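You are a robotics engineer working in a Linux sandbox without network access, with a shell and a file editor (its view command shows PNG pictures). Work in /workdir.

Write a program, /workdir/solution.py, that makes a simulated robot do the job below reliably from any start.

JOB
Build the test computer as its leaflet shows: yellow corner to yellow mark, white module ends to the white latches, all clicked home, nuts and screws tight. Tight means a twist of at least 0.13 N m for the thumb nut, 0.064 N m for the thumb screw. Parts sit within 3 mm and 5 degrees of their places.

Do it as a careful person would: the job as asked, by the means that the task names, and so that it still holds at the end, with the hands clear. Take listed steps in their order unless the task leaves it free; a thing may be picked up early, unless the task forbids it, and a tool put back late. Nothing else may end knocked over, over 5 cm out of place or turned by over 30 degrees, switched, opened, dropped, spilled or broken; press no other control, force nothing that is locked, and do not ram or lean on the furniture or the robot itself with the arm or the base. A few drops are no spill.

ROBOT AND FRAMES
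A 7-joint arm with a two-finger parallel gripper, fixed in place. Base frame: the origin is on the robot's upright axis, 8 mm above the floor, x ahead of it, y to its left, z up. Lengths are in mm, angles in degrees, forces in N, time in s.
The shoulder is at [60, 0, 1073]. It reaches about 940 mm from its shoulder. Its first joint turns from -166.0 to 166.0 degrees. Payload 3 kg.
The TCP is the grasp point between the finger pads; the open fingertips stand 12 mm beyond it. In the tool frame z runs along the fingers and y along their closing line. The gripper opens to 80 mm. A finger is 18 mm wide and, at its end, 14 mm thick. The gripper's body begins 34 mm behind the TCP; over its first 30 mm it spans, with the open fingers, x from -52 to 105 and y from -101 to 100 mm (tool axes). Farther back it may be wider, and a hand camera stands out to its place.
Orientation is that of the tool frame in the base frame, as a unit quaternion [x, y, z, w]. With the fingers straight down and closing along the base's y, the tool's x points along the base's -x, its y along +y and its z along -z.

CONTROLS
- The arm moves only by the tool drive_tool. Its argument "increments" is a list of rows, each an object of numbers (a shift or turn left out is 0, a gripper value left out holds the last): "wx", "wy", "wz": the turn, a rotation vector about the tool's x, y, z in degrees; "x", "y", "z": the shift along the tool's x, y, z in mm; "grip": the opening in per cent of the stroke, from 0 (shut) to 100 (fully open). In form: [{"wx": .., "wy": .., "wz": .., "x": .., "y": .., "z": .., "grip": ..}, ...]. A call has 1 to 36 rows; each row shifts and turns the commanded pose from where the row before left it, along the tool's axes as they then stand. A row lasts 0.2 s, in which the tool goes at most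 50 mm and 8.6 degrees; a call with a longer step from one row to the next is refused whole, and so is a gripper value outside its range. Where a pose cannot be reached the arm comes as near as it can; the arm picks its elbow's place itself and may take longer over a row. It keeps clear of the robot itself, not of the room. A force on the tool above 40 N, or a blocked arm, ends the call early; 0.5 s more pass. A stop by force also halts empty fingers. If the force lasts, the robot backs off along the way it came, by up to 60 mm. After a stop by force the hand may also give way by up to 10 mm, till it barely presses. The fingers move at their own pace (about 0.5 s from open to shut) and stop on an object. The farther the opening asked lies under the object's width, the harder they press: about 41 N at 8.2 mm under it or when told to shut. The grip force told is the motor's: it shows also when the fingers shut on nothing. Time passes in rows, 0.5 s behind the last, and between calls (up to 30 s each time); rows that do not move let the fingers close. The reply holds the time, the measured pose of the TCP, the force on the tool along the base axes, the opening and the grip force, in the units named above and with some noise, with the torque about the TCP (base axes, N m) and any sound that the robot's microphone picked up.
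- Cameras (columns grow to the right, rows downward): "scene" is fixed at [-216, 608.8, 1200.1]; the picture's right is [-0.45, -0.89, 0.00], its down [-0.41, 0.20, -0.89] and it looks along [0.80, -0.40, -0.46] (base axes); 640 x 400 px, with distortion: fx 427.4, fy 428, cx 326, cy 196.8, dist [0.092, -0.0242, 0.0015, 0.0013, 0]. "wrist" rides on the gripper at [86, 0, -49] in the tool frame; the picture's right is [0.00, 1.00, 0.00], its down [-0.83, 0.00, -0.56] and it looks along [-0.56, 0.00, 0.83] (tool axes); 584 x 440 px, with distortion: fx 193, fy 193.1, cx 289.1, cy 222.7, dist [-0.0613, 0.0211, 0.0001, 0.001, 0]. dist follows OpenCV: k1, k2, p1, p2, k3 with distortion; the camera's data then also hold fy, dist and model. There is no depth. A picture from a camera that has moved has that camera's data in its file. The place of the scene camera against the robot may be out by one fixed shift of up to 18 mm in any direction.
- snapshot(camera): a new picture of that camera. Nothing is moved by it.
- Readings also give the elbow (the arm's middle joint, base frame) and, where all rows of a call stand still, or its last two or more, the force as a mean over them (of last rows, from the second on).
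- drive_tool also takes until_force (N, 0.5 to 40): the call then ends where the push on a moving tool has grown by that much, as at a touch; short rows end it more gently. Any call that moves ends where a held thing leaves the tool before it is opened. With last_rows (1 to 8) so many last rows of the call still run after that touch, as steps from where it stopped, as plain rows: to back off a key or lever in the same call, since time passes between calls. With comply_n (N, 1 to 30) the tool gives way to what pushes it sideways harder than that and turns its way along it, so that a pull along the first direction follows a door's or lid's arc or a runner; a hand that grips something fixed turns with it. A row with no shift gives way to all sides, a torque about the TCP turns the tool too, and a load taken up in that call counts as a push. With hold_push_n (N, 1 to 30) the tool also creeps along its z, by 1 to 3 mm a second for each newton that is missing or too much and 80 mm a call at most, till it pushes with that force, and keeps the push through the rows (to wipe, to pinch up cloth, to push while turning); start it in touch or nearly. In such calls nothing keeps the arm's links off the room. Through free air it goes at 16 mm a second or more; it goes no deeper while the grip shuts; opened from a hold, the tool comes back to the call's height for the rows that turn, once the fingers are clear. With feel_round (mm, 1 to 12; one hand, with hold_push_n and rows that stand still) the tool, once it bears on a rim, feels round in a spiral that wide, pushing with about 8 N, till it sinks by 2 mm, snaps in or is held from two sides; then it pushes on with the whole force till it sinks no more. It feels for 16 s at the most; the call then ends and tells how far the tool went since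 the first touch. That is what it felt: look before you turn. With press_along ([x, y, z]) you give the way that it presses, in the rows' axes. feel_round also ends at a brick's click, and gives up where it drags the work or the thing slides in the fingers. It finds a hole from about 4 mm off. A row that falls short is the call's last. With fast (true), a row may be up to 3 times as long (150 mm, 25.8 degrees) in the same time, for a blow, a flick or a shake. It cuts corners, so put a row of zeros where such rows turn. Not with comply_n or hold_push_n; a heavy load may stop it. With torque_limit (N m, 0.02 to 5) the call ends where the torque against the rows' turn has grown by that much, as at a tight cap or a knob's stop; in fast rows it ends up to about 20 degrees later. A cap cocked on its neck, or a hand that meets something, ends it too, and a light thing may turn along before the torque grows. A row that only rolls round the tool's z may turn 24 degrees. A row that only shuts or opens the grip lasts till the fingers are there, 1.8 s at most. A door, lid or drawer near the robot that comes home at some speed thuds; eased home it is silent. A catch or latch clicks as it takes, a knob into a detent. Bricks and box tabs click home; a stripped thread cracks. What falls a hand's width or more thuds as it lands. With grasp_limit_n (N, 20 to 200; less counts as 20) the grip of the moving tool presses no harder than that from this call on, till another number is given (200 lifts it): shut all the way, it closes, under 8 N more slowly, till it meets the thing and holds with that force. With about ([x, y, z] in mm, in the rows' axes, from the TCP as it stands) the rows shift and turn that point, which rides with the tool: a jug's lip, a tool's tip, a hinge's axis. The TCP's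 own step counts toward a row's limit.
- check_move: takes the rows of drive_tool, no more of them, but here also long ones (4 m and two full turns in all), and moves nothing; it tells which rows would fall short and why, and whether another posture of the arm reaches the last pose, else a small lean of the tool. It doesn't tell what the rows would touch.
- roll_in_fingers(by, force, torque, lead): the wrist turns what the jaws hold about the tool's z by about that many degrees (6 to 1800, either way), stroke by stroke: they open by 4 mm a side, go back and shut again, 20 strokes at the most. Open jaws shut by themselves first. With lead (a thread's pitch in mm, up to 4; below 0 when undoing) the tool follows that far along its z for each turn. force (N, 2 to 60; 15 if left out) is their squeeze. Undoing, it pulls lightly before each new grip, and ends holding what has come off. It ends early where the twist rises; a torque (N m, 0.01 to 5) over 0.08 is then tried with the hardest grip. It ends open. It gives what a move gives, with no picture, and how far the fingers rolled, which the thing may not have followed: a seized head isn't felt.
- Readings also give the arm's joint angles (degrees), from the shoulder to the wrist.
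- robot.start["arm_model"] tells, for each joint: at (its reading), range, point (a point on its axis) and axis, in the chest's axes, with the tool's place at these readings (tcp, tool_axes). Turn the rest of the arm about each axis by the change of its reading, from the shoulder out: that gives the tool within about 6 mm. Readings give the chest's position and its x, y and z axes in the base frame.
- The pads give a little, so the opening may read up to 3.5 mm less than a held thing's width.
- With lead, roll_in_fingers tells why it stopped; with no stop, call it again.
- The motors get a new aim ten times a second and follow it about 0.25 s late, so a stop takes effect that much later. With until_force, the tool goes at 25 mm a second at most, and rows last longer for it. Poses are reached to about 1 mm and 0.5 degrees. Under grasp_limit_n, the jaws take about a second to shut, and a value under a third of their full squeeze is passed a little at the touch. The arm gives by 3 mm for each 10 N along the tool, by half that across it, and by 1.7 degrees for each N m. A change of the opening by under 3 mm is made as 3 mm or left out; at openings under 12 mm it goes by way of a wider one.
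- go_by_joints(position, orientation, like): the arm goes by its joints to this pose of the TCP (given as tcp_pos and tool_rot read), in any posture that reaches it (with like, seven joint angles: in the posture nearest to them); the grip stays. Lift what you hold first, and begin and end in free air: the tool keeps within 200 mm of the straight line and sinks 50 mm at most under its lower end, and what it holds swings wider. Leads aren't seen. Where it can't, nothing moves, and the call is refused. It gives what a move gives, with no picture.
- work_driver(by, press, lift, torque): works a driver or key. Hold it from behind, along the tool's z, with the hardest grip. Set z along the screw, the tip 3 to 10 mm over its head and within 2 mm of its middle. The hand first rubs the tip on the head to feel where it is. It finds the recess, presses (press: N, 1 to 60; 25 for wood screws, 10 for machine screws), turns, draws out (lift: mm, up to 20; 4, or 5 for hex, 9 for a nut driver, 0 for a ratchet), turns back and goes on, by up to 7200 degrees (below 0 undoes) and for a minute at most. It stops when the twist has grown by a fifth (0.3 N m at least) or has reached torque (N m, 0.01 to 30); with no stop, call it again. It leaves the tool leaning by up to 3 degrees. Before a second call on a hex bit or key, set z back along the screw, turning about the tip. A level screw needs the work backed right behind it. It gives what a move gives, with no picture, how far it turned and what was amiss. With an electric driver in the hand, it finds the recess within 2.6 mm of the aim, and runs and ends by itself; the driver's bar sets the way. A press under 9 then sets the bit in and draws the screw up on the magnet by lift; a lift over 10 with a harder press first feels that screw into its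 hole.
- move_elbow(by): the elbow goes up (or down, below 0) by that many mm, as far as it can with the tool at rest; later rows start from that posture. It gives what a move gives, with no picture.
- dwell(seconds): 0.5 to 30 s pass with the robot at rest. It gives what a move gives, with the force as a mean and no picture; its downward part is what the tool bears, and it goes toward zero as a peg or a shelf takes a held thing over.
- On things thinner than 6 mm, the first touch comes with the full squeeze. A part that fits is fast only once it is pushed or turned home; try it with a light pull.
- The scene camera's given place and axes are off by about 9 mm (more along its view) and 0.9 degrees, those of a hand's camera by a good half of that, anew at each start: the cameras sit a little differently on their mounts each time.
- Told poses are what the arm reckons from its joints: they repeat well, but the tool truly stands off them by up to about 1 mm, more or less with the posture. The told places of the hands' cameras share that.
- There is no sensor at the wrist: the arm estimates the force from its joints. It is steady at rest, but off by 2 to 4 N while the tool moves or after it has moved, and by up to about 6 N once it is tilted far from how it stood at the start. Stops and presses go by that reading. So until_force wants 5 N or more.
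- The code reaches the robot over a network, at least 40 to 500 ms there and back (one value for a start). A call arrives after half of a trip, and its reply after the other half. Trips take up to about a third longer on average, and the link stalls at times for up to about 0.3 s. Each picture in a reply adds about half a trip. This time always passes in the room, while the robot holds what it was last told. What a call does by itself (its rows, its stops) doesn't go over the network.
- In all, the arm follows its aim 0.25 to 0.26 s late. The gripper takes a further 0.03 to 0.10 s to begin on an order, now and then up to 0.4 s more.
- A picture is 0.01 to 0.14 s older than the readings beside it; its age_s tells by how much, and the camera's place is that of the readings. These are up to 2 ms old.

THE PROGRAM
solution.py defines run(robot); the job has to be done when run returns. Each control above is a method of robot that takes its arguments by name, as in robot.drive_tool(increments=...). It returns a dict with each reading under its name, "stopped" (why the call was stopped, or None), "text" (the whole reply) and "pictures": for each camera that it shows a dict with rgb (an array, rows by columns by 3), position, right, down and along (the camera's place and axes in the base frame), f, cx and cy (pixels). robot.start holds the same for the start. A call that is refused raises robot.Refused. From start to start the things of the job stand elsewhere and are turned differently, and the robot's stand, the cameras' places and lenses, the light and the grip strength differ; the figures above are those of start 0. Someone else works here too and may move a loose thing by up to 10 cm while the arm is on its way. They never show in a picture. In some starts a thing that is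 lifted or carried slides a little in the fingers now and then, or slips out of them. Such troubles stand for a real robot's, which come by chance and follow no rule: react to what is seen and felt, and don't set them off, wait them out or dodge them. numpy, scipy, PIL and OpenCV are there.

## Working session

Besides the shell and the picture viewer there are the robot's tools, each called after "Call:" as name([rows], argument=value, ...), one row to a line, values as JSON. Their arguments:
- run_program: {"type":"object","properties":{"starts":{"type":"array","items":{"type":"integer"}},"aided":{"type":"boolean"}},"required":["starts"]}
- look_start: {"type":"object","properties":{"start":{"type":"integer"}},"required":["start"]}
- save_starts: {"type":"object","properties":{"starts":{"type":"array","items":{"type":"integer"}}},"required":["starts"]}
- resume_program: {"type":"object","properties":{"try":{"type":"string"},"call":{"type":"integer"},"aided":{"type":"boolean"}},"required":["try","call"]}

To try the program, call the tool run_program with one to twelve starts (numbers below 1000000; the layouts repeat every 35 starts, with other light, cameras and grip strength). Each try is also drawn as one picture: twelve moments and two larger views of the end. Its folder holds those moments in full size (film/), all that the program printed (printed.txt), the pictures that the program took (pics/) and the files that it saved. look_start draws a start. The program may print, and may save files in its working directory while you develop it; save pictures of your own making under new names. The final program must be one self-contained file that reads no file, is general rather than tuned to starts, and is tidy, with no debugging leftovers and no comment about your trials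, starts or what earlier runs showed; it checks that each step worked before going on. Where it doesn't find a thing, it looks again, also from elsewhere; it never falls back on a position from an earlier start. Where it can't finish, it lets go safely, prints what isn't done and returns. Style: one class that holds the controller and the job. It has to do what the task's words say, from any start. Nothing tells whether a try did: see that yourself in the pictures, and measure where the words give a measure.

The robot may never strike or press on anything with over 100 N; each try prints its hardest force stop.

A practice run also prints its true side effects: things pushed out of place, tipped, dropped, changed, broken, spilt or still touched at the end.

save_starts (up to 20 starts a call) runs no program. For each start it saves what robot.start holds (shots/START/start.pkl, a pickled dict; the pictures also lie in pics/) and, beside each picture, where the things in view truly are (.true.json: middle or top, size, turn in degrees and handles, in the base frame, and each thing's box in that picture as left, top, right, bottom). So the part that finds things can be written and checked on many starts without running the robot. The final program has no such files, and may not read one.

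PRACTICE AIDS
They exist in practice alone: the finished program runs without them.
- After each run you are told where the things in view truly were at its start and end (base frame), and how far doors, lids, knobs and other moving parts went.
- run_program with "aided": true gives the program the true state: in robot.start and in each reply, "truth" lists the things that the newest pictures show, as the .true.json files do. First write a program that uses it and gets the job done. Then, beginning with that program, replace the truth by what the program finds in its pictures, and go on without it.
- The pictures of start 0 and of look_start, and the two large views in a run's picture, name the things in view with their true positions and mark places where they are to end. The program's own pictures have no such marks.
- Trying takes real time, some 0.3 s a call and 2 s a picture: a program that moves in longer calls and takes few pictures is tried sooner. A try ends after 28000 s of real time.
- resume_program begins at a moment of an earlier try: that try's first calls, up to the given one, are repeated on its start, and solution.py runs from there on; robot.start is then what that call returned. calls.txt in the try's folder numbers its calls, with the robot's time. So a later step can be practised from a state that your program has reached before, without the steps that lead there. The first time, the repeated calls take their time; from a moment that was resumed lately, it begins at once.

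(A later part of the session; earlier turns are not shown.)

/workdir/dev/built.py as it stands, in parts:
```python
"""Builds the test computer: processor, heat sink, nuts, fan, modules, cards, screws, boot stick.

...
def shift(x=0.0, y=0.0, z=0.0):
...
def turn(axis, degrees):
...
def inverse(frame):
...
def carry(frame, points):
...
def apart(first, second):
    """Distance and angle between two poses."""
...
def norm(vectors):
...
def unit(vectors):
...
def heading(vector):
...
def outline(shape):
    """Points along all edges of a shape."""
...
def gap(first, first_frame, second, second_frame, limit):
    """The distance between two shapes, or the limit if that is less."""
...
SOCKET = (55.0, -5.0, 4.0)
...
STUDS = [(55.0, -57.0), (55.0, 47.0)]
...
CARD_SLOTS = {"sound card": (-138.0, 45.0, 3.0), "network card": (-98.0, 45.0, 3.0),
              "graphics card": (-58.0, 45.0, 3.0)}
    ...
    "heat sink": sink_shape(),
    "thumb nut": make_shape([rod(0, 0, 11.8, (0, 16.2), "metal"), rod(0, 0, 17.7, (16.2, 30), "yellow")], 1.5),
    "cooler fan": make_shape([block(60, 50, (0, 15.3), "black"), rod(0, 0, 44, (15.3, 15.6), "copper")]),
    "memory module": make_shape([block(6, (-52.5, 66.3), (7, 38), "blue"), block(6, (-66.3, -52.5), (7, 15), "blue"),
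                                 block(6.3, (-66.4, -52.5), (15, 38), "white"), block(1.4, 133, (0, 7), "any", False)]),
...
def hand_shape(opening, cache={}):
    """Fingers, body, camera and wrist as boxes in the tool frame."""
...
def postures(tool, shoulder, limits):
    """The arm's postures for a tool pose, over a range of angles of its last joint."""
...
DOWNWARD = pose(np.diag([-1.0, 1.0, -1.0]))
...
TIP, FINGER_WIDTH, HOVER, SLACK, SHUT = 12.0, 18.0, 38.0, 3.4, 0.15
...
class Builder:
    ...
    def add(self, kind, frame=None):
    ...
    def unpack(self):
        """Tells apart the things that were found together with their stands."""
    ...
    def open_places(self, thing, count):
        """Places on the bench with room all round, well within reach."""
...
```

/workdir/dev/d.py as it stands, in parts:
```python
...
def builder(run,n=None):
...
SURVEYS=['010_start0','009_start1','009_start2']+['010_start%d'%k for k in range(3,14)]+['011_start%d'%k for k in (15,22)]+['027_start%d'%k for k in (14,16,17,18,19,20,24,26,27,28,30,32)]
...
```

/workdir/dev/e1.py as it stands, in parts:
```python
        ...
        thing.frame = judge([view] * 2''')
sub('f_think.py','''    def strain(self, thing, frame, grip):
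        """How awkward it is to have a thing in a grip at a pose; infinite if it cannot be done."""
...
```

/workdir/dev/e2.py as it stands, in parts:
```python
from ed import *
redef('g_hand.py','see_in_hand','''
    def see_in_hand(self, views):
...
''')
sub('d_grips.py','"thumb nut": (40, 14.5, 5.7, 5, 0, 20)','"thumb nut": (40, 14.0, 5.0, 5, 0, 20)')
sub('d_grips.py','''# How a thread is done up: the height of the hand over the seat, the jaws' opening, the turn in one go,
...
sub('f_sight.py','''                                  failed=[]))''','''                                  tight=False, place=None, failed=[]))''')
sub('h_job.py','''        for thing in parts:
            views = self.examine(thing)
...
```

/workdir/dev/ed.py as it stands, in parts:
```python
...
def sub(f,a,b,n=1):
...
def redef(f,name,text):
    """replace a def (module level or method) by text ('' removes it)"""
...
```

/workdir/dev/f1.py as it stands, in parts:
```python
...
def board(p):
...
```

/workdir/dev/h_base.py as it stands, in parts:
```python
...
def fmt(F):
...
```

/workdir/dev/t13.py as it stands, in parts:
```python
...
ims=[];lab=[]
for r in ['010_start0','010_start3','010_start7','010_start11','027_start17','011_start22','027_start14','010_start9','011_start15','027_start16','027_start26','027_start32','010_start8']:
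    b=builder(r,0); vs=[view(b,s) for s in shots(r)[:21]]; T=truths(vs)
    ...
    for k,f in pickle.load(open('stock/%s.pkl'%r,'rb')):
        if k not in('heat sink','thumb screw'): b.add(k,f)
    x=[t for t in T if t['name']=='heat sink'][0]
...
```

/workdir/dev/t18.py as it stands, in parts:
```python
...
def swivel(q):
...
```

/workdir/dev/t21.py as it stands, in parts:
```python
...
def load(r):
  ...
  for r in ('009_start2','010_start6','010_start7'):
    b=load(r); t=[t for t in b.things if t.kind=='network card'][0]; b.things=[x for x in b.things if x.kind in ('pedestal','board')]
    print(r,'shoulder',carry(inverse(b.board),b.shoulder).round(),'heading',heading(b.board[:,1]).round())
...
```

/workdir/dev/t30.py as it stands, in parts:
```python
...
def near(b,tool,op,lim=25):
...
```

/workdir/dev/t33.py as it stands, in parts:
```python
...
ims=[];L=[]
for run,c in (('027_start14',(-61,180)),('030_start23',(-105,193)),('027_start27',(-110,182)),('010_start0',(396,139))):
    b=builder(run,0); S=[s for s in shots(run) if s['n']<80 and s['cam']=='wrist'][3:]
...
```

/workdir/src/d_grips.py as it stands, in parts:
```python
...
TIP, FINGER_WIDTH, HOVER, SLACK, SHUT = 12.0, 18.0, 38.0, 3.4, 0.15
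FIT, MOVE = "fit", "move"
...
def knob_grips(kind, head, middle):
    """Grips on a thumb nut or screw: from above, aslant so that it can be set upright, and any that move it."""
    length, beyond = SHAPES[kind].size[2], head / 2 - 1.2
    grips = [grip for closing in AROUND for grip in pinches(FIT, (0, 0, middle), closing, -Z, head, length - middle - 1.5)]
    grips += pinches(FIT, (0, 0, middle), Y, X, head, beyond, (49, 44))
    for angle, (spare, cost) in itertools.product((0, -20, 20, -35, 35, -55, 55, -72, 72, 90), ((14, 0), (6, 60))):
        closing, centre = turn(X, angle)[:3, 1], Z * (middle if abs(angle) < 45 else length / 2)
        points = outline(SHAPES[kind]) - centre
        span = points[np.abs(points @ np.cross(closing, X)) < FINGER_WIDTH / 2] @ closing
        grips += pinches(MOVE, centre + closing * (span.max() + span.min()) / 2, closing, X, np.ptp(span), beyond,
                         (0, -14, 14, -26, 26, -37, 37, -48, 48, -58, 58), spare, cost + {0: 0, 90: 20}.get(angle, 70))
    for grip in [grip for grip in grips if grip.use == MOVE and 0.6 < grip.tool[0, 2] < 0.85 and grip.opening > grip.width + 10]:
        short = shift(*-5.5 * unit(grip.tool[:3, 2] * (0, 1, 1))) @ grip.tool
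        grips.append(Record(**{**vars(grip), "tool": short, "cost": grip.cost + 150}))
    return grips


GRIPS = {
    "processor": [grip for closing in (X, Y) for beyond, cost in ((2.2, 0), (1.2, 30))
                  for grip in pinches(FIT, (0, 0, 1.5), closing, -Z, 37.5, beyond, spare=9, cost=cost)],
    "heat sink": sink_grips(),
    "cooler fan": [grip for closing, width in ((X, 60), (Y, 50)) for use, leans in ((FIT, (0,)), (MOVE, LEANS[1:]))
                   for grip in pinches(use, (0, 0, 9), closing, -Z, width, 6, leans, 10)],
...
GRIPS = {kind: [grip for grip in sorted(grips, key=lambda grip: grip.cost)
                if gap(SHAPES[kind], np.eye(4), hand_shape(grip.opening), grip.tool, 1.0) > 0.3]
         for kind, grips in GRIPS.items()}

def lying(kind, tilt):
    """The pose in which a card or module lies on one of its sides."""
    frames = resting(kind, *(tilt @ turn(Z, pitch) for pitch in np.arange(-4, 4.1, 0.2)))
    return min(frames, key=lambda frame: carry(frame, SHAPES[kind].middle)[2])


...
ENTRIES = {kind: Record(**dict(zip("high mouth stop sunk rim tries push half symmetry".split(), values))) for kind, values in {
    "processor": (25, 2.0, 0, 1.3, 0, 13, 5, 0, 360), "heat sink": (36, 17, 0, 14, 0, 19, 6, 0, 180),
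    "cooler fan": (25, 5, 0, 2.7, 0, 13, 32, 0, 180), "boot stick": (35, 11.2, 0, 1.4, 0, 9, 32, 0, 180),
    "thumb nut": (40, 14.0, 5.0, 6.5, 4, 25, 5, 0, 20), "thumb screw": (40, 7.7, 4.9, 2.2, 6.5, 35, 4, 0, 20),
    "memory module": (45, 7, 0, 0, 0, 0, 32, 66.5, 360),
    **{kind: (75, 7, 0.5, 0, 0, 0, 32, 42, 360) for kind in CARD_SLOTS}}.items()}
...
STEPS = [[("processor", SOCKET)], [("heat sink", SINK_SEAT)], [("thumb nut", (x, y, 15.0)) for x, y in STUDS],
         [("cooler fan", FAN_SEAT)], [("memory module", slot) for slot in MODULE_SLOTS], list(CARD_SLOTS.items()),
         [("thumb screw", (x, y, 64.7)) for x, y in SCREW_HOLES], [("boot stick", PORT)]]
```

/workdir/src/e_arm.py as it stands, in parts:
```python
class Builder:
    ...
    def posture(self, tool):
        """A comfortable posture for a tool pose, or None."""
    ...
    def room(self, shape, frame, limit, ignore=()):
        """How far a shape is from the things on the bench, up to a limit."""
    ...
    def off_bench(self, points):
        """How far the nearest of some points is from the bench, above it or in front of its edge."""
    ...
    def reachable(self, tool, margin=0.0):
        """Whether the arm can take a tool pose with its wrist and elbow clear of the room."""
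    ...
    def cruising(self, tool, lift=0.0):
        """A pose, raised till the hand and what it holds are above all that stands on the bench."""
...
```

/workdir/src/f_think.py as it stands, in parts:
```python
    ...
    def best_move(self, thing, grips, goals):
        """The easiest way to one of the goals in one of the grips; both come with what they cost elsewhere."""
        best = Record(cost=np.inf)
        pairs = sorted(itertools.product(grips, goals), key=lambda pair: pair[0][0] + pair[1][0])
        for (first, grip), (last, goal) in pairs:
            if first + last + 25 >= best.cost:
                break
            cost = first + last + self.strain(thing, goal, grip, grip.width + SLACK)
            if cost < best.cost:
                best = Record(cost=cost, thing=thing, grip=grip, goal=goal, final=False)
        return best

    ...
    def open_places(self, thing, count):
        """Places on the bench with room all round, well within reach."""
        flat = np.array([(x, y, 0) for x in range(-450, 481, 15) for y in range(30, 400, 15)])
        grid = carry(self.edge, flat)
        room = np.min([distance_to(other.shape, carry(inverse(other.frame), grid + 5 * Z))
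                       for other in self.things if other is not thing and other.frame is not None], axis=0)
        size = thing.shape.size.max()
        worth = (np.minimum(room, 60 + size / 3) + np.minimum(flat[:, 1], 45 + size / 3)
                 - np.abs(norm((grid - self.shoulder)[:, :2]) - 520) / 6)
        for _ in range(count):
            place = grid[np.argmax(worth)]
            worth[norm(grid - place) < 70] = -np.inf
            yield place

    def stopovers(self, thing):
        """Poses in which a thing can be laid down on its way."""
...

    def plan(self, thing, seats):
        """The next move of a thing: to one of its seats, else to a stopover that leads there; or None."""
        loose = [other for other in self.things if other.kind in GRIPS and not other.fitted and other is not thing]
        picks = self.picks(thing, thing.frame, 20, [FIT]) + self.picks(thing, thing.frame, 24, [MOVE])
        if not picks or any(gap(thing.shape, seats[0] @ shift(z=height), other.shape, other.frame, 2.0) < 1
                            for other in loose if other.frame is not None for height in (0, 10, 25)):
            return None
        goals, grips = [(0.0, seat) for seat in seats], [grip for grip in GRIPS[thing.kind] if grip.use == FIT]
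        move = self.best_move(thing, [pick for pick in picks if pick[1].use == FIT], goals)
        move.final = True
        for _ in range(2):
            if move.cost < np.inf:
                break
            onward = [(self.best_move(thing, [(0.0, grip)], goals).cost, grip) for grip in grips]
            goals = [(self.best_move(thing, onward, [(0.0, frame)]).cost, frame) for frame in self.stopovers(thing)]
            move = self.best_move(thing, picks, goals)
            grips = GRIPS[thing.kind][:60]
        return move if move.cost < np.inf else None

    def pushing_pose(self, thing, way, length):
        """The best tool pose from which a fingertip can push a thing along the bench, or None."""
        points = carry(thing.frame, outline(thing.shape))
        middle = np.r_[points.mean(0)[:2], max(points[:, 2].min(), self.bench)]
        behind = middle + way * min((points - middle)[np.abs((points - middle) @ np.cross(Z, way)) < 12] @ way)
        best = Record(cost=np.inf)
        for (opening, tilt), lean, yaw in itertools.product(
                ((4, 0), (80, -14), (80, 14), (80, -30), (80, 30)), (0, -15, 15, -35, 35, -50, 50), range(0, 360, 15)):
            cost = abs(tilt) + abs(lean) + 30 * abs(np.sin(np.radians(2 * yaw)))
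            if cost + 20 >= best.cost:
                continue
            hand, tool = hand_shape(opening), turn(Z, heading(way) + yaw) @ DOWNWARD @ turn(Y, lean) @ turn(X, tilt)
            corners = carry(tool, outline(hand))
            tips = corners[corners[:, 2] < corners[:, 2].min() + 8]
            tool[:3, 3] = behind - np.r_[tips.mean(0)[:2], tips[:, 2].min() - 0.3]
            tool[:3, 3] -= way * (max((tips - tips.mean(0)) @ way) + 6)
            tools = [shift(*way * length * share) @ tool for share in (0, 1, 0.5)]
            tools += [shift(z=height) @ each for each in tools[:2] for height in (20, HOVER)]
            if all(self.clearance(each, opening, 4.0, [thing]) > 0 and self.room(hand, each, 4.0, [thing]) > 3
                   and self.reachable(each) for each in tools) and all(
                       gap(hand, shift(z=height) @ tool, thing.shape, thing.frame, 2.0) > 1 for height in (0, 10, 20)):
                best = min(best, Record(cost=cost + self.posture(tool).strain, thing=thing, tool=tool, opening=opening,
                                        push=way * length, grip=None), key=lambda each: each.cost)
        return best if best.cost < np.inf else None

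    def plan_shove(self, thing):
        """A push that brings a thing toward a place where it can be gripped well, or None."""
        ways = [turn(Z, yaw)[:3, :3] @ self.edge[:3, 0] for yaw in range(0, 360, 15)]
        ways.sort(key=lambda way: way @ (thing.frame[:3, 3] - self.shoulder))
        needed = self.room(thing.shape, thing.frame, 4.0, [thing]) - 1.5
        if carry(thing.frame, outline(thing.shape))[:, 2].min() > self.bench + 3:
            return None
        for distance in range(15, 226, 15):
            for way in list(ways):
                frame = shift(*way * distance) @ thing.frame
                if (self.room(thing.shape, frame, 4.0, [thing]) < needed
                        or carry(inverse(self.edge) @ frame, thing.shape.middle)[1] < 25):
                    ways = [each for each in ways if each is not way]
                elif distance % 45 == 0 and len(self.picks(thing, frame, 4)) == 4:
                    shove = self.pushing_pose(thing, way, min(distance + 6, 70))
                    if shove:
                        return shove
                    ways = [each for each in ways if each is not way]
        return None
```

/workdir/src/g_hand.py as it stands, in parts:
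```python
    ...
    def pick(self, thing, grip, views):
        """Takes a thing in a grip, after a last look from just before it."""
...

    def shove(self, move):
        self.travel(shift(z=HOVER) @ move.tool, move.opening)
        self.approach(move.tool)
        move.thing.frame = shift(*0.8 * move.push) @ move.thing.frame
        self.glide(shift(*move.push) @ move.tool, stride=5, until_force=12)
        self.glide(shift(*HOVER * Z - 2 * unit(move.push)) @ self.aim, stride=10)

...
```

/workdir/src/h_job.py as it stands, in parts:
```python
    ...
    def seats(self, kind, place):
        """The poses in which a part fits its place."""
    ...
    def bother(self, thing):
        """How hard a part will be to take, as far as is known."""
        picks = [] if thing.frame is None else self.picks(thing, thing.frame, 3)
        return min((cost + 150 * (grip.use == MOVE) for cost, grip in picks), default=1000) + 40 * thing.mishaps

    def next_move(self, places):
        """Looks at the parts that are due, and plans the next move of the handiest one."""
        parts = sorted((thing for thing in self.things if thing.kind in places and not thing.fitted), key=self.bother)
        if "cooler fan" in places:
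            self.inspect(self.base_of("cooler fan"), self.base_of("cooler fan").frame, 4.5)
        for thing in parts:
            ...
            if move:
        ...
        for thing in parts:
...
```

View /workdir/v/a.png

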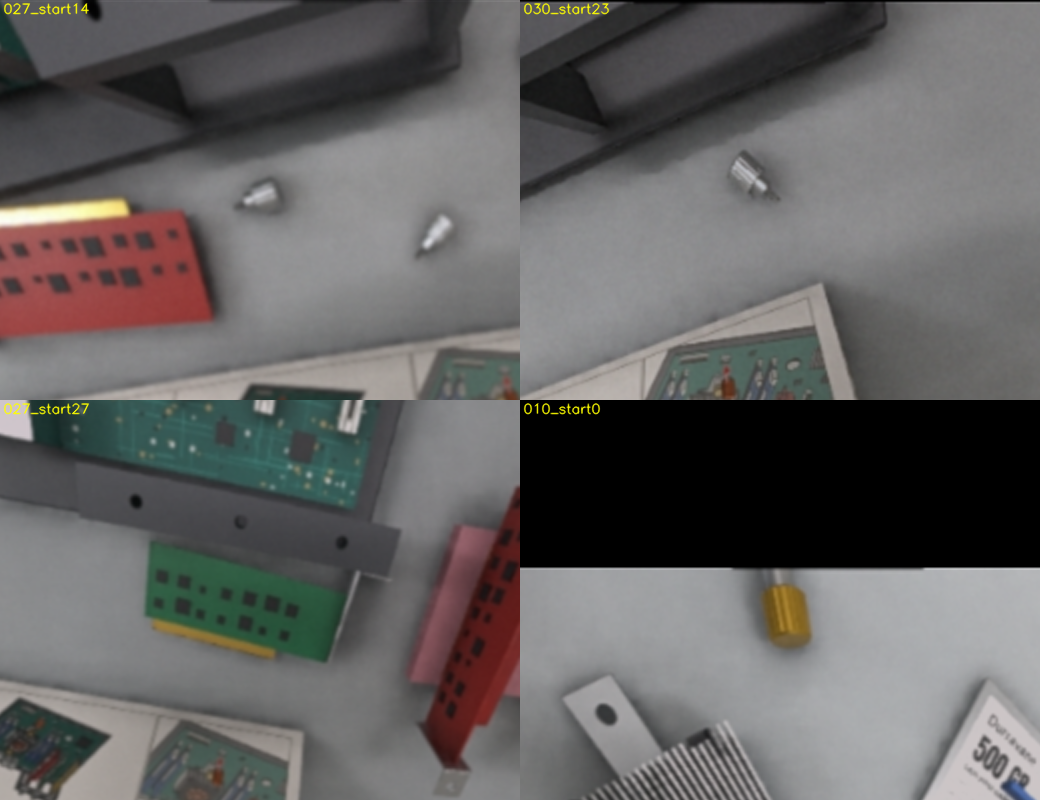

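```bash
cd /workdir/dev; export OMP_NUM_THREADS=1 OPENBLAS_NUM_THREADS=1; cat t13.py | head -30; ls -d ../runs/0[123]*_start* | sed 's/.*runs.//' | tr '\n' ' '; cat > t34.py <<'E'
from t21 import *
def pushers():
    out=[]
    for opening,lean,tilt in itertools.product((0,80),range(-70,71,10),range(-60,61,6)):
        tool=DOWNWARD@turn(Y,lean)@turn(X,tilt); P=outline(hand_shape(opening)); C=carry(tool,P)
        tips=C[P[:,2]>0]; low=tips[:,2].min()
        if C[P[:,2]<-20,2].min()>low+3: out.append((opening,lean,tilt,tool,tips[tips[:,2]<low+8]))
    return out
PU=pushers(); print(len(PU))
def case(b,kind,c):
    t=min((t for t in b.things if t.kind==kind and t.frame is not None),key=lambda t:norm(carry(inverse(b.board),t.frame[:3,3])[:2]-c))
    order=['processor','heat sink','thumb nut','cooler fan','memory module',*CARD_SLOTS,'thumb screw']
    for x in b.things:
        if x.kind in order[:order.index(kind)] and not (kind in CARD_SLOTS and x.kind in CARD_SLOTS):
            x.frame=b.board@shift(*CARD_SLOTS[x.kind]) if x.kind in CARD_SLOTS else None
    print(kind,fmt(inverse(b.board)@t.frame),'leaflet',fmt(inverse(b.board)@[x for x in b.things if x.kind=='leaflet'][0].frame))
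    pts=carry(t.frame,outline(t.shape)); mid=np.r_[pts.mean(0)[:2],b.bench]
    for a in range(0,360,45):
        way=turn(Z,a)[:3,:3]@b.board[:3,0]; t0=time.time()
        behind=mid+way*min((pts-mid)[np.abs((pts-mid)@np.cross(Z,way))<12]@way); ok=[]
        for (op,lean,tilt,T,tips),yaw in itertools.product(PU,range(0,360,10)):
            R=turn(Z,yaw+heading(b.board[:,0])); tool=R@T; tp=carry(R,tips)
            tool[:3,3]=behind-np.r_[tp.mean(0)[:2],tp[:,2].min()-2]-way*(max((tp-tp.mean(0))@way)+4)
            if norm(tool[:3,3]-207*tool[:3,2]-b.shoulder)>808: continue
            if kind=='thumb nut' and not b.reachable(tool): continue
            r=b.room(hand_shape(op),tool,8.0,[t])
            if r>1.5 and b.reachable(tool): ok.append((round(float(r),1),op,lean,tilt,yaw))
        print(' ',a,len(ok),sorted(ok)[::-1][:3],'%.0fs'%(time.time()-t0),flush=True)
for a in sys.argv[1:]:
    if a=='14': case(load('027_start14'),'thumb screw',(-61,180))
    if a=='23': case(builder('030_start23',200),'thumb screw',(-105,193))
    if a=='27': case(load('027_start27'),'network card',(-110,182))
    if a=='0': case(load('010_start0'),'thumb nut',(396,139))
E
(timeout 550 python3 t34.py 0 14 > /tmp/o1 2>&1 &  timeout 550 python3 t34.py 27 > /tmp/o2 2>&1; wait); cat /tmp/o1 /tmp/o2
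```

```text
from d import *
ims=[];lab=[]
for r in ['010_start0','010_start3','010_start7','010_start11','027_start17','011_start22','027_start14','010_start9','011_start15','027_start16','027_start26','027_start32','010_start8']:
    b=builder(r,0); vs=[view(b,s) for s in shots(r)[:21]]; T=truths(vs)
    b.things=[]
    for k,f in pickle.load(open('stock/%s.pkl'%r,'rb')):
        if k not in('heat sink','thumb screw'): b.add(k,f)
    x=[t for t in T if t['name']=='heat sink'][0]
    F=shift(*x['centre'][:2],b.bench)@turn(Z,x['yaw'])
    sc=b.screens(); sh=SHAPES['heat sink']
    j=judge(vs,'heat sink',F,leeway('heat sink'),sc)
    tv=telling_views(vs,sh,F,sc)
    xs, ys = np.arange(-550, 520, 3.0), np.arange(-205, 320, 3.0)
    grid = carry(b.board, np.stack(np.meshgrid(xs, ys, BENCH), axis=-1)[:, :, 0])
    sp=spots(vs,'heat sink',grid,sc); d=norm((sp-F[:3,3])[:,:2]); k=np.argmin(d)
    i=identify(vs,'heat sink',sp[k],b.bench,sc)
    print(r,fmt(inverse(b.board)@F),'merit',round(j.merit,2),'share',agreement(tv[:3],sh,j.frame[None])[1],'spot',k,np.round(d[:8]),'ident',round(i.merit,2),fmt(inverse(j.frame)@i.frame),agreement(tv[:3],sh,i.frame[None])[1])
    ims+=[draw(v,sh,j.frame,170,20,marks=False) for v in tv[:2]]+[draw(tv[0],sh,i.frame,170,20)]
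sheet(ims,6)
010_start0 010_start10 010_start11 010_start12 010_start13 010_start3 010_start4 010_start5 010_start6 010_start7 010_start8 010_start9 011_start11 011_start15 011_start2 011_start22 011_start8 011_start9 012_start0 012_start11 012_start2 012_start22 012_start8 012_start9 013_start22 013_start8 014_start8 015_start22 015_start8 016_start8 017_start8 018_start8 019_start8 020_start8 021_start8 022_start8 023_start8 024_start8 025_start8 026_start8 027_start14 027_start16 027_start17 027_start18 027_start19 027_start20 027_start24 027_start26 027_start27 027_start28 027_start30 027_start32 028_start6 028_start8 029_start8 030_start1 030_start2 030_start21 030_start23 030_start4 030_start6 030_start8 030_start9 031_start6 032_start6 033_start6 034_start36 034_start37 034_start38 034_start39 034_start40 034_start42 034_start44 034_start56 157
thumb nut [387.1 150.7 -13.7] ypr [-164.2   90.  -112.6] leaflet [ 83.3 249.8 -21.4] ypr [ -2.2   0.  -26.8]
  0 20 [(8.0, 80, 30, 36, 210), (8.0, 80, 30, 36, 200), (8.0, 80, 30, 36, 190)] 2s
  45 66 [(8.0, 80, 40, -6, 290), (8.0, 80, 30, 36, 210), (8.0, 80, 30, 36, 200)] 2s
  90 148 [(8.0, 80, 50, 6, 280), (8.0, 80, 50, -6, 260), (8.0, 80, 50, -18, 260)] 2s
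  135 21 [(8.0, 80, 50, 24, 250), (8.0, 80, 50, 24, 240), (8.0, 80, 50, 24, 230)] 1s
  180 0 [] 0s
  225 0 [] 0s
  270 0 [] 0s
  315 0 [] 0s
thumb screw [-48.6 183.  -15. ] ypr [174.8  90.  -18.5] leaflet [-24.9 268.  -21.3] ypr [ -1.5  -0.  -26.8]
  0 5 [(4.5, 80, -20, -36, 230), (2.2, 80, 30, -24, 70), (2.0, 80, 10, -36, 90)] 17s
  45 0 [] 21s
  90 0 [] 20s
  135 18 [(4.6, 80, 40, 30, 0), (3.6, 80, 20, 36, 90), (2.5, 80, 20, 6, 90)] 18s
  180 102 [(8.0, 80, 40, 30, 350), (8.0, 80, 20, 24, 100), (8.0, 80, 20, 24, 90)] 15s
  225 59 [(8.0, 80, 30, -30, 60), (8.0, 80, 10, 24, 100), (8.0, 80, 10, 18, 100)] 13s
  270 23 [(8.0, 80, 30, -30, 60), (7.3, 80, 30, -36, 60), (7.3, 80, 0, 12, 100)] 13s
  315 7 [(6.2, 80, 30, -30, 60), (4.7, 80, 0, 6, 110), (3.3, 80, 30, -36, 60)] 14s
157
network card [-82.9 214.8 -18.4] ypr [  3.9 -86.   82.5] leaflet [ 51.8 270.3 -21.4] ypr [ -1.1  -0.  -26.8]
  0 3 [(2.5, 80, 0, 18, 160), (2.3, 80, 10, 24, 170), (1.6, 80, -20, -36, 0)] 7s
  45 1 [(2.1, 80, 0, 0, 350)] 11s
  90 0 [] 10s
  135 0 [] 12s
  180 95 [(8.0, 80, 20, 24, 350), (8.0, 80, 10, 12, 90), (8.0, 80, 10, 12, 80)] 7s
  225 24 [(8.0, 80, -10, 12, 110), (5.8, 80, 20, 30, 280), (5.3, 80, 20, 30, 250)] 3s
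  270 14 [(8.0, 80, 10, 18, 290), (7.8, 80, 10, 12, 290), (7.7, 80, 10, 24, 290)] 3s
  315 4 [(4.5, 80, -10, 6, 110), (1.8, 80, -20, 12, 120), (1.5, 80, 10, -18, 300)] 3s
```

```bash
cd /workdir/dev; export OMP_NUM_THREADS=1 OPENBLAS_NUM_THREADS=1; cat > e4.py <<'E'
from ed import *
sub('d_grips.py','''        short = shift(*-5.5 * unit(grip.tool[:3, 2] * (0, 1, 1))) @ grip.tool
        grips.append(Record(**{**vars(grip), "tool": short, "cost": grip.cost + 150}))
''','''        for short in (5.5, 8, 10)[:3 if abs(grip.tool[2, 1]) > 0.99 else 1]:
            tool = shift(*-short * unit(grip.tool[:3, 2] * (0, 1, 1))) @ grip.tool
            grips.append(Record(**{**vars(grip), "tool": tool, "cost": grip.cost + 100 + 10 * short}))
''')
sub('d_grips.py','''def lying(kind, tilt):''','''def pushers():
    """Ways to hold the hand so that one or both fingertips are its lowest part, with the points of those tips."""
    found = []
    for opening, lean, tilt in itertools.product((3, 80), range(-50, 51, 10), range(-42, 43, 6)):
        points, tool = outline(hand_shape(opening)), DOWNWARD @ turn(Y, lean) @ turn(X, tilt)
        heights = carry(tool, points)[:, 2]
        tips = points[heights < heights.min() + 7]
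        if tips[:, 2].min() > -20 and np.ptp(tips[:, 1]) < 45:
            found += [Record(tool=turn(Z, yaw) @ tool, opening=opening, tips=tips,
                             cost=abs(abs(tilt) - opening / 6) + abs(lean) + 30 * abs(np.sin(np.radians(2 * yaw))))
                      for yaw in range(0, 360, 10)]
    return sorted(found, key=lambda each: each.cost)


PUSHERS = pushers()


def lying(kind, tilt):''')
redef('f_think.py','strain','''
    def setbacks_at(self, tool):
        return sum(np.all(np.less(apart(tool, each), (12, 20))) for each in self.setbacks)

    def strain(self, thing, frame, grip, opening):
        """How awkward it is to have a thing in a grip at a pose; infinite if it cannot be done."""
        tool, hand = frame @ grip.tool, hand_shape(opening)
        scrape, setbacks = max(0.0, 0.3 - self.off_bench(carry(tool, outline(hand)))), self.setbacks_at(tool)
        if scrape > 2 or setbacks > 2:
            return np.inf
        mates = [each for each in self.things if each is thing or (
            grip.use == FIT and thing.kind == "memory module" and (
                each.kind == thing.kind or (each.fitted and each.kind in ("heat sink", "cooler fan"))))]
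        room = 10.0
        for back in (0, 15, HOVER):
            room = self.room(hand, tool @ shift(z=-back), room, mates)
            if room < 0.4:
                return np.inf
        before = tool @ shift(z=-HOVER)
        if not all(map(self.reachable, (tool, before, self.cruising(before), self.cruising(shift(z=60) @ tool)))):
            return np.inf
        return (grip.cost + self.posture(tool).strain + 40 * (1 + tool[2, 2]) + 150 / max(room, 0.8) + 40 * scrape
                + 60 * setbacks)
''')
sub('f_think.py','if first + last + 25 >= best.cost:','if first + last + 30 >= best.cost:')
sub('f_think.py','''        """Places on the bench with room all round, well within reach."""''','''        """Places on the bench with room all round, well within reach and not far from a thing."""''')
sub('f_think.py','''- np.abs(norm((grid - self.shoulder)[:, :2]) - 520) / 6)''','''- np.abs(norm((grid - self.shoulder)[:, :2]) - 540) / 6 - norm(grid - thing.frame[:3, 3]) / 12)''')
redef('f_think.py','plan','''
    def plan(self, thing, seats):
        """The next move of a thing: to one of its seats, else to a stopover that leads there; or None."""
        loose = [other for other in self.things if other.kind in GRIPS and not other.fitted and other is not thing]
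        picks = self.picks(thing, thing.frame, 20, [FIT]) + self.picks(thing, thing.frame, 24, [MOVE])
        if not picks or any(gap(thing.shape, seats[0] @ shift(z=height), other.shape, other.frame, 2.0) < 1
                            for other in loose if other.frame is not None for height in (0, 10, 25)):
            return None
        rise = shift(z=ENTRIES[thing.kind].stop)
        goals, grips = [(0.0, seat @ rise) for seat in seats], [grip for grip in GRIPS[thing.kind] if grip.use == FIT]
        move = self.best_move(thing, [pick for pick in picks if pick[1].use == FIT], goals)
        if move.cost < np.inf:
            move.final, move.goal = True, move.goal @ inverse(rise)
            return move
        for _ in range(2):
            onward = [(self.best_move(thing, [(0.0, grip)], goals).cost, grip) for grip in grips]
            goals = [(self.best_move(thing, onward, [(0.0, frame)]).cost
                      + 0.12 * (apart(thing.frame, frame)[0] + apart(frame, seats[0])[0]), frame)
                     for frame in self.stopovers(thing)]
            move = self.best_move(thing, picks, goals)
            if move.cost < np.inf:
                return move
            grips = GRIPS[thing.kind][:60]
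        return None
''')
redef('f_think.py','pushing_pose','''
    def pushes(self, thing, way, length):
        """The tool poses from which a fingertip can push a thing along a way, the plainest first."""
        points = carry(thing.frame, outline(thing.shape))
        middle = np.r_[points.mean(0)[:2], max(points[:, 2].min(), self.bench)]
        behind = middle + way * (min((points - middle)[np.abs((points - middle) @ np.cross(Z, way)) < 12] @ way) - 4)
        heights = (1.8, 0.65 * np.ptp(points[:, 2]))[:2 if middle[2] > self.bench + 5 else 1]
        for height, pusher in itertools.product(heights, PUSHERS):
            hand, tool = hand_shape(pusher.opening), turn(Z, heading(way)) @ pusher.tool
            tips = carry(tool, pusher.tips)
            tool[:3, 3] = behind - np.r_[tips.mean(0)[:2], tips[:, 2].min() - height] - way * max((tips - tips.mean(0)) @ way)
            tools = [shift(*way * length * share + Z * lift) @ tool
                     for share, lift in ((0, 0), (1, 0), (0.5, 0), (0, 20), (1, 20), (0, HOVER), (1, HOVER), (0, 80))]
            if (self.posture(tool) and all(self.room(hand, each, 2.0, [thing]) > 1.2 for each in tools)
                    and all(gap(hand, shift(z=lift) @ tool, thing.shape, thing.frame, 2.0) > 1 for lift in (0, 10, 20))
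                    and all(map(self.reachable, tools)) and self.setbacks_at(tool) < 2):
                room = min(self.room(hand, each, 10.0, [thing]) for each in tools)
                yield Record(cost=pusher.cost + self.posture(tool).strain + 150 / room + 60 * self.setbacks_at(tool),
                             thing=thing, tool=tool, opening=pusher.opening, push=way * length, grip=None)
''')
redef('f_think.py','plan_shove','''
    def plan_shove(self, thing):
        """A push that brings a thing toward a place where it can be gripped well, or None."""
        ways = [turn(Z, yaw)[:3, :3] @ self.board[:3, 0] for yaw in range(0, 360, 15)]
        ways.sort(key=lambda way: way @ (thing.frame[:3, 3] - self.shoulder))
        needed = min(self.room(thing.shape, thing.frame, 4.0, [thing]), 1.0) - 2
        for distance in range(8, 241, 8):
            for way in list(ways):
                frame = shift(*way * distance) @ thing.frame
                if (self.room(thing.shape, frame, 4.0, [thing]) < needed
                        or carry(inverse(self.edge) @ frame, thing.shape.middle)[1] < 35):
                    ways = [each for each in ways if each is not way]
                elif distance % 40 == 0 and len(self.picks(thing, frame, 8)) == 8:
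                    options = list(itertools.islice(self.pushes(thing, way, 46), 10))
                    if options:
                        return min(options, key=lambda each: each.cost)
                    ways = [each for each in ways if each is not way]
        return None
''')
sub('g_hand.py','''    def shove(self, move):
''','''    def shove(self, move):
        self.setbacks.append(move.tool)
''')
sub('h_job.py','''    def next_move(self, places):
        """Looks at the parts that are due, and plans the next move of the handiest one."""
        parts = sorted((thing for thing in self.things if thing.kind in places and not thing.fitted), key=self.bother)
''','''    def burden(self, thing, place, parts):
        """How hard it is to take a part now, and the others once it is in its place."""
        own, frame, thing.frame = self.bother(thing), thing.frame, self.board @ shift(*place)
        others = sum(self.bother(other) for other in parts if other is not thing)
        thing.frame = frame
        return 1.3 * own + others + 40 * thing.mishaps

    def next_move(self, places):
        """Looks at the parts that are due, and plans the next move of the handiest one."""
        parts = [thing for thing in self.things if thing.kind in places and not thing.fitted]
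        parts = sorted(parts, key=lambda thing: self.burden(thing, places[thing.kind], parts))
''')
sub('h_job.py',''', default=1000) + 40 * thing.mishaps''',''', default=1000)''')
E
python3 e4.py; cd ..; python3 dev/build.py h_base h_full; cd dev; cat > t15.py <<'E'
from d import *
from multiprocessing import Pool
import collections
FULL={int(r.split('start')[1])%35:r.split('/')[-1] for r in sorted(glob.glob('/workdir/runs/0[3-9]*_start*')) if r.split('/')[-1][:3] not in('031','032','033') and glob.glob(r+'/cp_*')}
OLD={int(r.split('start')[1]):r for r in SURVEYS}
def load(k):
    if k in FULL:
        b=builder(FULL[k],0); b.held=None; b.setbacks=[]
        for t in b.things:
            t.mishaps=0
            if t.kind=='processor': t.fitted=True; t.frame=b.board@shift(*SOCKET)
        if not any(t.kind=='pedestal' for t in b.things): b.add('pedestal',shift(*b.shoulder))
        return b
    r=OLD[k]; b=builder(r,0); b.things=[]; b.held=None
    for k,f in pickle.load(open('stock/%s.pkl'%r,'rb')): b.add(k,f)
    b.things[0].fitted=True; b.add('pedestal',shift(*b.shoulder)); b.unpack(); return b
def why(b,t):
    c=collections.Counter()
    for g in GRIPS[t.kind]:
        tool=t.frame@g.tool; h=hand_shape(g.opening)
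        if b.off_bench(carry(tool,outline(h)))<-1.7: continue
        o=[x.kind[:9] for x in b.things if x is not t and x.frame is not None and min(gap(h,tool@shift(z=-k),x.shape,x.frame,5) for k in (0,15,38))<0.4]
        c[o[0] if o else 'posture' if not all(b.posture(e) for e in (tool,tool@shift(z=-38),shift(z=60)@tool)) else 'joint' if b.strain(t,t.frame,g,g.opening)==np.inf else 'ok']+=1
    p=carry(t.frame,t.shape.middle)
    return '%s%s r%d %s'%(t.kind,np.round(carry(inverse(b.board),p)).astype(int),norm((p-b.shoulder)[:2]),dict(c))
def job(k):
    b=load(k); out=str(k); t00=time.time(); b.opening=80
    for step in [list(s) for s in STEPS]:
        for n in range(12):
            places=dict(reversed(step)); T=[t for t in b.things if t.kind in places and not t.fitted and t.frame is not None]
            if not T: break
            T=sorted(T,key=lambda t:b.burden(t,places[t.kind],T))
            m=next((m for m in (b.plan(t,b.seats(t.kind,places[t.kind])) for t in T) if m),None)
            s=not m and next((s for s in map(b.plan_shove,T) if s),None)
            if s: s.thing.frame=shift(*s.push*(1-4/norm(s.push)))@s.thing.frame; out+=' SHOVE(%s %s op%d c%d)'%(s.thing.kind.split()[-1],np.round(s.push@b.board[:3,:2]).astype(int),s.opening,s.cost); continue
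            if not m: out+=' FAIL:'+','.join(why(b,t) for t in T); break
            t=m.thing; t.frame=m.goal
            if m.final: t.fitted=True; step.remove((t.kind,places[t.kind]))
            if 'card' in t.kind or m.cost>(200 if m.final else 330) or (not m.final and 'thumb' not in t.kind): out+=' %s%s%d'%(t.kind.split()[-1 if 'thumb' in t.kind else 0][:3],'=' if m.final else '>',m.cost)
            if not m.final and 'card' in t.kind: out+='[y%d @%d,%d]'%(m.grip.tool[1,3],*(inverse(b.board)@m.goal)[:2,3])
        for t in T: t.frame=b.board@shift(*places[t.kind]); t.fitted=True
    print(out,'%.0fs'%(time.time()-t00),flush=True)
if __name__=='__main__': Pool(2).map(job,[int(a) for a in sys.argv[1:]] or sorted({*FULL,*OLD}),1)
E
timeout 570 python3 t15.py 0 14 23 27 4 21 1 15 30 11
```

```text
2224 lines
0 hea>119 FAIL:thumb nut[396 139 -14] r890 {'posture': 233, 'memory mo': 46, 'leaflet': 13, 'module tr': 10, 'other wor': 22, 'flanks': 6} gra=31 sou=33 net>393[y19 @-342,-162] net=258 89s
14 hea>119 sou=31 net>248[y19 @-342,-162] net=129 gra>484[y77 @-341,-159] gra=130 FAIL:thumb screw[-61 180 -15] r672 {'board': 309, 'leaflet': 21} 160s
27 nut>491 gra=55 sou=138 FAIL:network card[-110  182  -16] r767 {'board': 114, 'sound car': 1} 24s
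23 hea>442 sou=30 gra=74 net=71 FAIL:thumb screw[-98 183 -15] r680 {'board': 308, 'leaflet': 22} 123s
4 gra=30 sou=31 net>674[y77 @449,-156] net=250 scr>454 33s
21 gra=31 sou=31 net>482[y20 @389,-155] net=265 scr>344 27s
1 net=31 sou=32 gra>492[y90 @-420,-151] gra=173 scr=252 29s
15 hea>302 SHOVE(nut [-23 -40] op3 c17) SHOVE(nut [-23 -40] op3 c16) SHOVE(nut [-23 -40] op3 c15) gra=36 sou=32 net=72 57s
11 hea>536 gra=96 net=72 sou=31 25s
30 SHOVE(nut [-12 -44] op3 c42) SHOVE(nut [-12 -44] op3 c17) SHOVE(nut [-12 -44] op80 c17) SHOVE(nut [46  0] op80 c66) FAIL:thumb nut[  45 -161  -13] r325 {'board': 211, 'posture': 96, 'ok': 14, 'pedestal': 61, 'joint': 8, 'heat sink': 6},thumb nut[258 108 -13] r646 {'board': 37, 'module tr': 277, 'ok': 13, 'memory mo': 2, 'leaflet': 1} gra>429[y90 @371,-159] gra=128 sou>463[y20 @449,-150] sou=236 net>835[y-33 @419,-156] net=255 253s
```

```bash
cd /workdir/dev; export OMP_NUM_THREADS=1 OPENBLAS_NUM_THREADS=1; cat >> t15.py <<'E'
def upto(k,kind):
    b=load(k); b.opening=80
    for step in STEPS:
        if kind in dict(step): return b
        for kk,pl in step:
            t=next((t for t in b.things if t.kind==kk and not t.fitted),None)
            if t: t.frame=b.board@shift(*pl); t.fitted=True
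E
cat > t32.py <<'E'
from t15 import *
from t30 import near
for k in (30,15):
    b=upto(k,'thumb nut'); t=[t for t in b.things if t.kind=='thumb nut'][0]; print(k,carry(inverse(b.board),b.shoulder),fmt(inverse(b.board)@t.frame))
    for x,y in STUDS:
        goals=[(0,s@shift(z=5)) for s in b.seats(t.kind,(x,y,15))]
        on=[(b.best_move(t,[(0.,g)],goals).cost,g) for g in GRIPS[t.kind] if g.use==FIT]
        print([round(c) if c<1e9 else '-' for c,g in on], [round(float(gap(t.shape,goals[0][1],o.shape,o.frame,2.)),1) for o in b.things if o.kind in GRIPS and not o.fitted and o.frame is not None])
    print([carry(inverse(b.board),p).round()[:2] for p in b.open_places(t,4)],len(b.stopovers(t)))
    for t in [t for t in b.things if t.kind=='thumb nut']: print([(round(c),g.use) for c,g in b.picks(t,t.frame,8)])
b=upto(0,'thumb nut'); t=max([t for t in b.things if t.kind=='thumb nut'],key=lambda t:norm(t.frame[:3,3]-b.shoulder))
R=[]
for g in GRIPS[t.kind]:
    tool=t.frame@g.tool; v=tool[:3,3]-207*tool[:3,2]-b.shoulder; a=v@tool[:3,2]; d=np.hypot(a,norm(v-a*tool[:3,2])-88)
    f=postures(tool,b.shoulder,b.limits); R.append((round(d-719.36,1),len(f.joints),fmt(g.tool),g.cost,f.joints[:1],f.swivel[:1]))
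for r in sorted(R,key=lambda r:r[0])[:6]: print(r)
print(fmt(inverse(b.board)@t.frame),b.limits.T)
E
python3 t32.py
```

```text
30 [  -4.49 -482.71  308.28] [262.1 237.1 -13. ] ypr [-54.6  90.   95.7]
[15, 15, 16, 16, 27, 27, 16, 16, 27, 27, 16, 16, '-', '-', '-', '-'] [2.0, 2.0, 2.0, 2.0, 2.0, 2.0, 2.0, 2.0, 2.0, 2.0, 2.0, 2.0, 2.0, 2.0]
[15, 15, 16, 16, 28, 28, 16, 16, 28, 28, 16, 16, 53, 26, 102, 34] [2.0, 2.0, 2.0, 2.0, 2.0, 2.0, 2.0, 2.0, 2.0, 2.0, 2.0, 2.0, 2.0, 2.0]
[array([240., 165.]), array([390., -30.]), array([375.,  60.]), array([315., 180.])] 144
[(37, 'move'), (38, 'move'), (60, 'move'), (41, 'move'), (66, 'move'), (185, 'move'), (185, 'move'), (92, 'move')]
[(57, 'move'), (258, 'move'), (274, 'move'), (262, 'move'), (124, 'move'), (181, 'move'), (105, 'move'), (117, 'move')]
15 [  -6.08 -504.21  319.71] [228.3 -97.4 -12.7] ypr [-124.4   90.   -17.6]
[16, 16, 16, 16, 28, 28, 16, 16, 28, 28, 16, 16, '-', '-', '-', '-'] [2.0, 2.0, 2.0, 2.0, 2.0, 2.0, 2.0, 2.0, 2.0, 2.0, 2.0, 2.0, 2.0, 2.0]
[15, 15, 16, 16, 28, 28, 16, 16, 28, 28, 16, 16, 54, 27, 103, 35] [2.0, 2.0, 2.0, 2.0, 2.0, 2.0, 2.0, 2.0, 2.0, 2.0, 2.0, 2.0, 2.0, 2.0]
[array([300., -60.]), array([ 240., -105.]), array([360., -15.]), array([435., -30.])] 144
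[(38, 'move'), (35, 'move'), (37, 'move'), (37, 'move'), (43, 'move'), (44, 'move'), (98, 'move'), (90, 'move')]
[(56, 'fit'), (41, 'fit'), (54, 'move'), (24, 'move'), (28, 'move'), (26, 'move'), (26, 'move'), (31, 'move')]
(np.float64(-7.1), 20, '[ -7.1 -12.1  15. ] ypr [138.   0.  90.]', 220, array([[  23.65,   97.63,  -47.87,   36.56,   53.09,   11.88, -174.  ]]), array([-51.76]))
(np.float64(-7.1), 20, '[ -7.1 -12.1  15. ] ypr [-42.  -0. -90.]', 220, array([[ 23.65,  97.63, -47.87,  36.56,  53.09,  11.88,   6.  ]]), array([-51.76]))
(np.float64(-5.3), 18, '[ -7.1 -10.1  15. ] ypr [138.   0.  90.]', 200, array([[  22.02,   97.62,  -45.89,   34.91,   47.72,   11.88, -171.  ]]), array([-49.46]))
(np.float64(-5.3), 18, '[ -7.1 -10.1  15. ] ypr [-42.  -0. -90.]', 200, array([[ 22.02,  97.62, -45.89,  34.91,  47.72,  11.88,   9.  ]]), array([-49.46]))
(np.float64(-3.1), 12, '[-7.1 -7.1 17.8] ypr [139.4  11.9 103.6]', 225.0, array([[   6.62,   90.91,   -1.35,   34.94,   26.26,    6.84, -207.  ]]), array([-1.43]))
(np.float64(-3.1), 14, '[-7.1 -7.1 17.8] ypr [ -40.6  -11.9 -103.6]', 225.0, array([[ 10.83,  93.21, -13.  ,  30.95,  44.52,  10.19, -33.  ]]), array([-13.8]))
[387.1 150.7 -13.7] ypr [-164.2   90.  -112.6] [[-164.  -99. -164.    6. -164.  -33. -209.]
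 [ 164.   99.  164.  174.  164.  179.  119.]]<sys>:0: UserWarning: Gimbal lock detected. Setting third angle to zero since it is not possible to uniquely determine all angles.
```

```bash
cd /workdir/dev; export OMP_NUM_THREADS=1 OPENBLAS_NUM_THREADS=1; cat > t32.py <<'E'
from t15 import *
from t30 import near
import warnings; warnings.simplefilter('ignore')
for k in (30,15):
    b=upto(k,'thumb nut'); t=[t for t in b.things if t.kind=='thumb nut'][1]
    A=[g for g in GRIPS[t.kind] if g.use==FIT and abs(g.tool[2,2])<.9]; print([[x is g for x in GRIPS[t.kind]].index(True) for g in A])
    S=b.stopovers(t); print([carry(inverse(b.board),p).round()[:2] for p in b.open_places(t,4)])
    for i in range(0,len(S),18): print(round(S[i][2,2]),''.join(str(sum(b.strain(t,f,g,g.width+SLACK)<1e9 for g in A)) for f in S[i:i+18]),end=' | ')
    m=b.plan(t,b.seats(t.kind,(55,-57,15))); print(m and (m.cost,fmt(inverse(b.board)@m.goal)))
    if m:
        t.frame=m.goal; m=b.plan(t,b.seats(t.kind,(55,-57,15))); print(m and (m.cost,fmt(inverse(b.board)@m.goal)))
b=upto(0,'thumb nut'); t=max([t for t in b.things if t.kind=='thumb nut'],key=lambda t:norm(t.frame[:3,3]-b.shoulder))
for g in GRIPS[t.kind]:
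    tool=t.frame@g.tool; f=postures(tool,b.shoulder,b.limits)
    if len(f.joints): p=b.posture(tool); print(fmt(g.tool),g.cost,p and (round(p.strain),p.joints.round(),round(p.wrist[2]-b.bench)),near(b,tool,g.opening,5))
E
python3 t32.py
```

```text
[12, 13, 14, 15]
[array([390., -45.]), array([-390., -135.]), array([390.,  30.]), array([-405.,  -45.])]
0 002000000000000000 | 1 000202221112001001 | 0 000100010110100002 | 1 221100002222200022 | 0 000000000000022200 | 1 000022221000000000 | 0 000000000001000000 | 1 022000020000000000 | None
[12, 13, 14, 15]
[array([300., -60.]), array([345.,   0.]), array([420., -30.]), array([360.,  75.])]
0 012000110000000022 | 1 000020022222111220 | 0 000100000000022221 | 1 001022222101200110 | 0 000222120000000000 | 1 012222110001222221 | 0 000000000000222200 | 1 001222200000000000 | None
[-7.1 -7.6 15. ] ypr [138.   0.  90.] 175.0 (27, array([   3.,   91.,   -2.,   32.,  -39.,   12., -132.]), 110) ([('memory module', -0.3), ('memory module', -15.0), ('memory module', -16.0), ('memory module', -8.9)], 'bench', 0.3)
[-7.1 -7.6 15. ] ypr [-42.  -0. -90.] 175.0 (27, array([  3.,  91.,  -2.,  32., -39.,  12.,  48.]), 110) ([('module tray', -4.6), ('memory module', 0.1), ('memory module', -8.9)], 'bench', -41.0)
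[ -7.1 -10.1  15. ] ypr [138.   0.  90.] 200 (14, array([   4.,   89.,   -3.,   36.,  -41.,   11., -129.]), 112) ([('memory module', -1.6), ('memory module', -15.9), ('memory module', -15.9), ('memory module', -8.9)], 'bench', 0.3)
[ -7.1 -10.1  15. ] ypr [-42.  -0. -90.] 200 (14, array([  4.,  89.,  -3.,  36., -41.,  11.,  51.]), 112) ([('module tray', -6.1), ('memory module', -1.4), ('memory module', -8.9)], 'bench', -41.0)
[ -7.3 -12.2  15. ] ypr [127.   0.  90.] 220 (10, array([   4.,   88.,    1.,   33.,  -22.,   23., -150.]), 135) ([('memory module', 2.9), ('memory module', 2.9), ('memory module', -1.5)], 'bench', 0.3)
[ -7.3 -12.2  15. ] ypr [-53.  -0. -90.] 220 (10, array([  4.,  88.,   1.,  33., -22.,  23.,  30.]), 135) ([('module tray', -12.5), ('memory module', -6.6)], 'bench', -21.3)
[ -7.1 -12.1  15. ] ypr [138.   0.  90.] 220 (6, array([   3.,   88.,   -2.,   38.,  -45.,   10., -126.]), 115) ([('memory module', -2.3), ('memory module', -15.9), ('memory module', -15.9), ('memory module', -8.9)], 'bench', 0.3)
[ -7.1 -12.1  15. ] ypr [-42.  -0. -90.] 220 (6, array([  3.,  88.,  -2.,  38., -45.,  10.,  54.]), 115) ([('module tray', -6.2), ('memory module', -2.1), ('memory module', -8.9)], 'bench', -41.0)
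[-7.1 -5.7 20. ] ypr [ -36.4  -22.6 -117.5] 225.0 (53, array([ -1.,  93.,  17.,  29.,  26.,  18., -57.]), 118) ([('memory module', -8.5)], 'bench', -41.0)
[-7.1 -7.1 17.8] ypr [139.4  11.9 103.6] 225.0 (26, array([   3.,   90.,    6.,   37.,    9.,    5., -198.]), 91) ([('memory module', 2.3), ('memory module', -12.0), ('memory module', -9.2)], 'bench', 0.3)
[-7.1 -7.1 17.8] ypr [ -40.6  -11.9 -103.6] 225.0 (23, array([  5.,  90.,   2.,  36.,  20.,   6., -24.]), 94) ([('memory module', -2.1), ('memory module', -9.2)], 'bench', -41.0)
```

```bash
cd /workdir/dev; export OMP_NUM_THREADS=1 OPENBLAS_NUM_THREADS=1; cat > t32.py <<'E'
from t15 import *
from t30 import near
import warnings; warnings.simplefilter('ignore')
b=upto(30,'thumb nut'); t=[t for t in b.things if t.kind=='thumb nut'][1]
g=GRIPS[t.kind][12]
for g in GRIPS[t.kind][12:14]:
  for s in b.seats(t.kind,(55,-57,20)):
    tool=s@g.tool; n=near(b,tool,21,0.5)[0]
    if not n:
        f=postures(tool@shift(z=-38),b.shoulder,b.limits); k=np.argsort(np.abs(f.swivel))[:1]
        print(round(heading(-(inverse(b.board)@tool)[:,2])),''.join('.' if b.reachable(x) else 'j' if b.posture(x) else 'p' for x in (tool,tool@shift(z=-38),b.cruising(tool@shift(z=-38)),b.cruising(shift(z=60)@tool))),f.joints[k].round(),f.swivel[k].round())
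  print()
for k,kind,c in ((14,'thumb screw',(-61,180)),(27,'network card',(-110,182))):
    b=upto(k,kind); t=min((t for t in b.things if t.kind==kind and t.frame is not None),key=lambda t:norm(carry(inverse(b.board),t.frame[:3,3])[:2]-c))
    for x in b.things:
        if x.kind in CARD_SLOTS and x is not t: x.frame=b.board@shift(*CARD_SLOTS[x.kind])
    for a in (0,165,180):
        way=turn(Z,a)[:3,:3]@b.board[:3,0]
        print(k,a,[(len(b.picks(t,shift(*way*d)@t.frame,8)),round(b.room(t.shape,shift(*way*d)@t.frame,4.,[t]))) for d in range(40,241,40)],[len(list(itertools.islice(b.pushes(t,way,l),5))) for l in (10,46)],flush=True)
E
python3 t32.py
```

```text
-120 pppp [[  46.    5.    4.  155. -138.   24. -201.]] [0.]
-100 pppp [[ 133.   23.  -72.  155.  163.   23. -138.]] [-22.]
-80 pppp [[  51.    5.   -3.  154.  145.   23. -162.]] [-0.]
-60 p.p. [[  20.    6.   23.  154.  113.   28. -153.]] [2.]

-120 pppp [[  46.    5.    4.  155. -138.   24.  -21.]] [0.]
-100 pppp [[ -26.   15.   67.  155. -163.   23.  -30.]] [14.]
-80 pppp [[ 51.   5.  -3. 154. 145.  23.  18.]] [-0.]
-60 p... [[ 20.   6.  23. 154. 113.  28.  27.]] [2.]

14 0 [(4, 4), (8, 4), (8, 4), (8, 4), (8, 4), (8, 4)] [0, 0]
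14 165 [(0, 4), (0, -2), (2, 4), (0, -5), (0, 2), (8, 4)] [5, 0]
14 180 [(0, 4), (0, 4), (8, 4), (0, -6), (0, -6), (0, -6)] [5, 0]
27 0 [(0, 1), (0, 1), (0, 1), (0, 1), (2, 1), (5, 1)] [5, 0]
27 165 [(0, -5), (0, -6), (0, -6), (0, -6), (0, -2), (0, 4)] [5, 0]
27 180 [(0, -6), (4, -6), (4, -6), (0, -6), (0, -6), (0, -6)] [5, 0]
```

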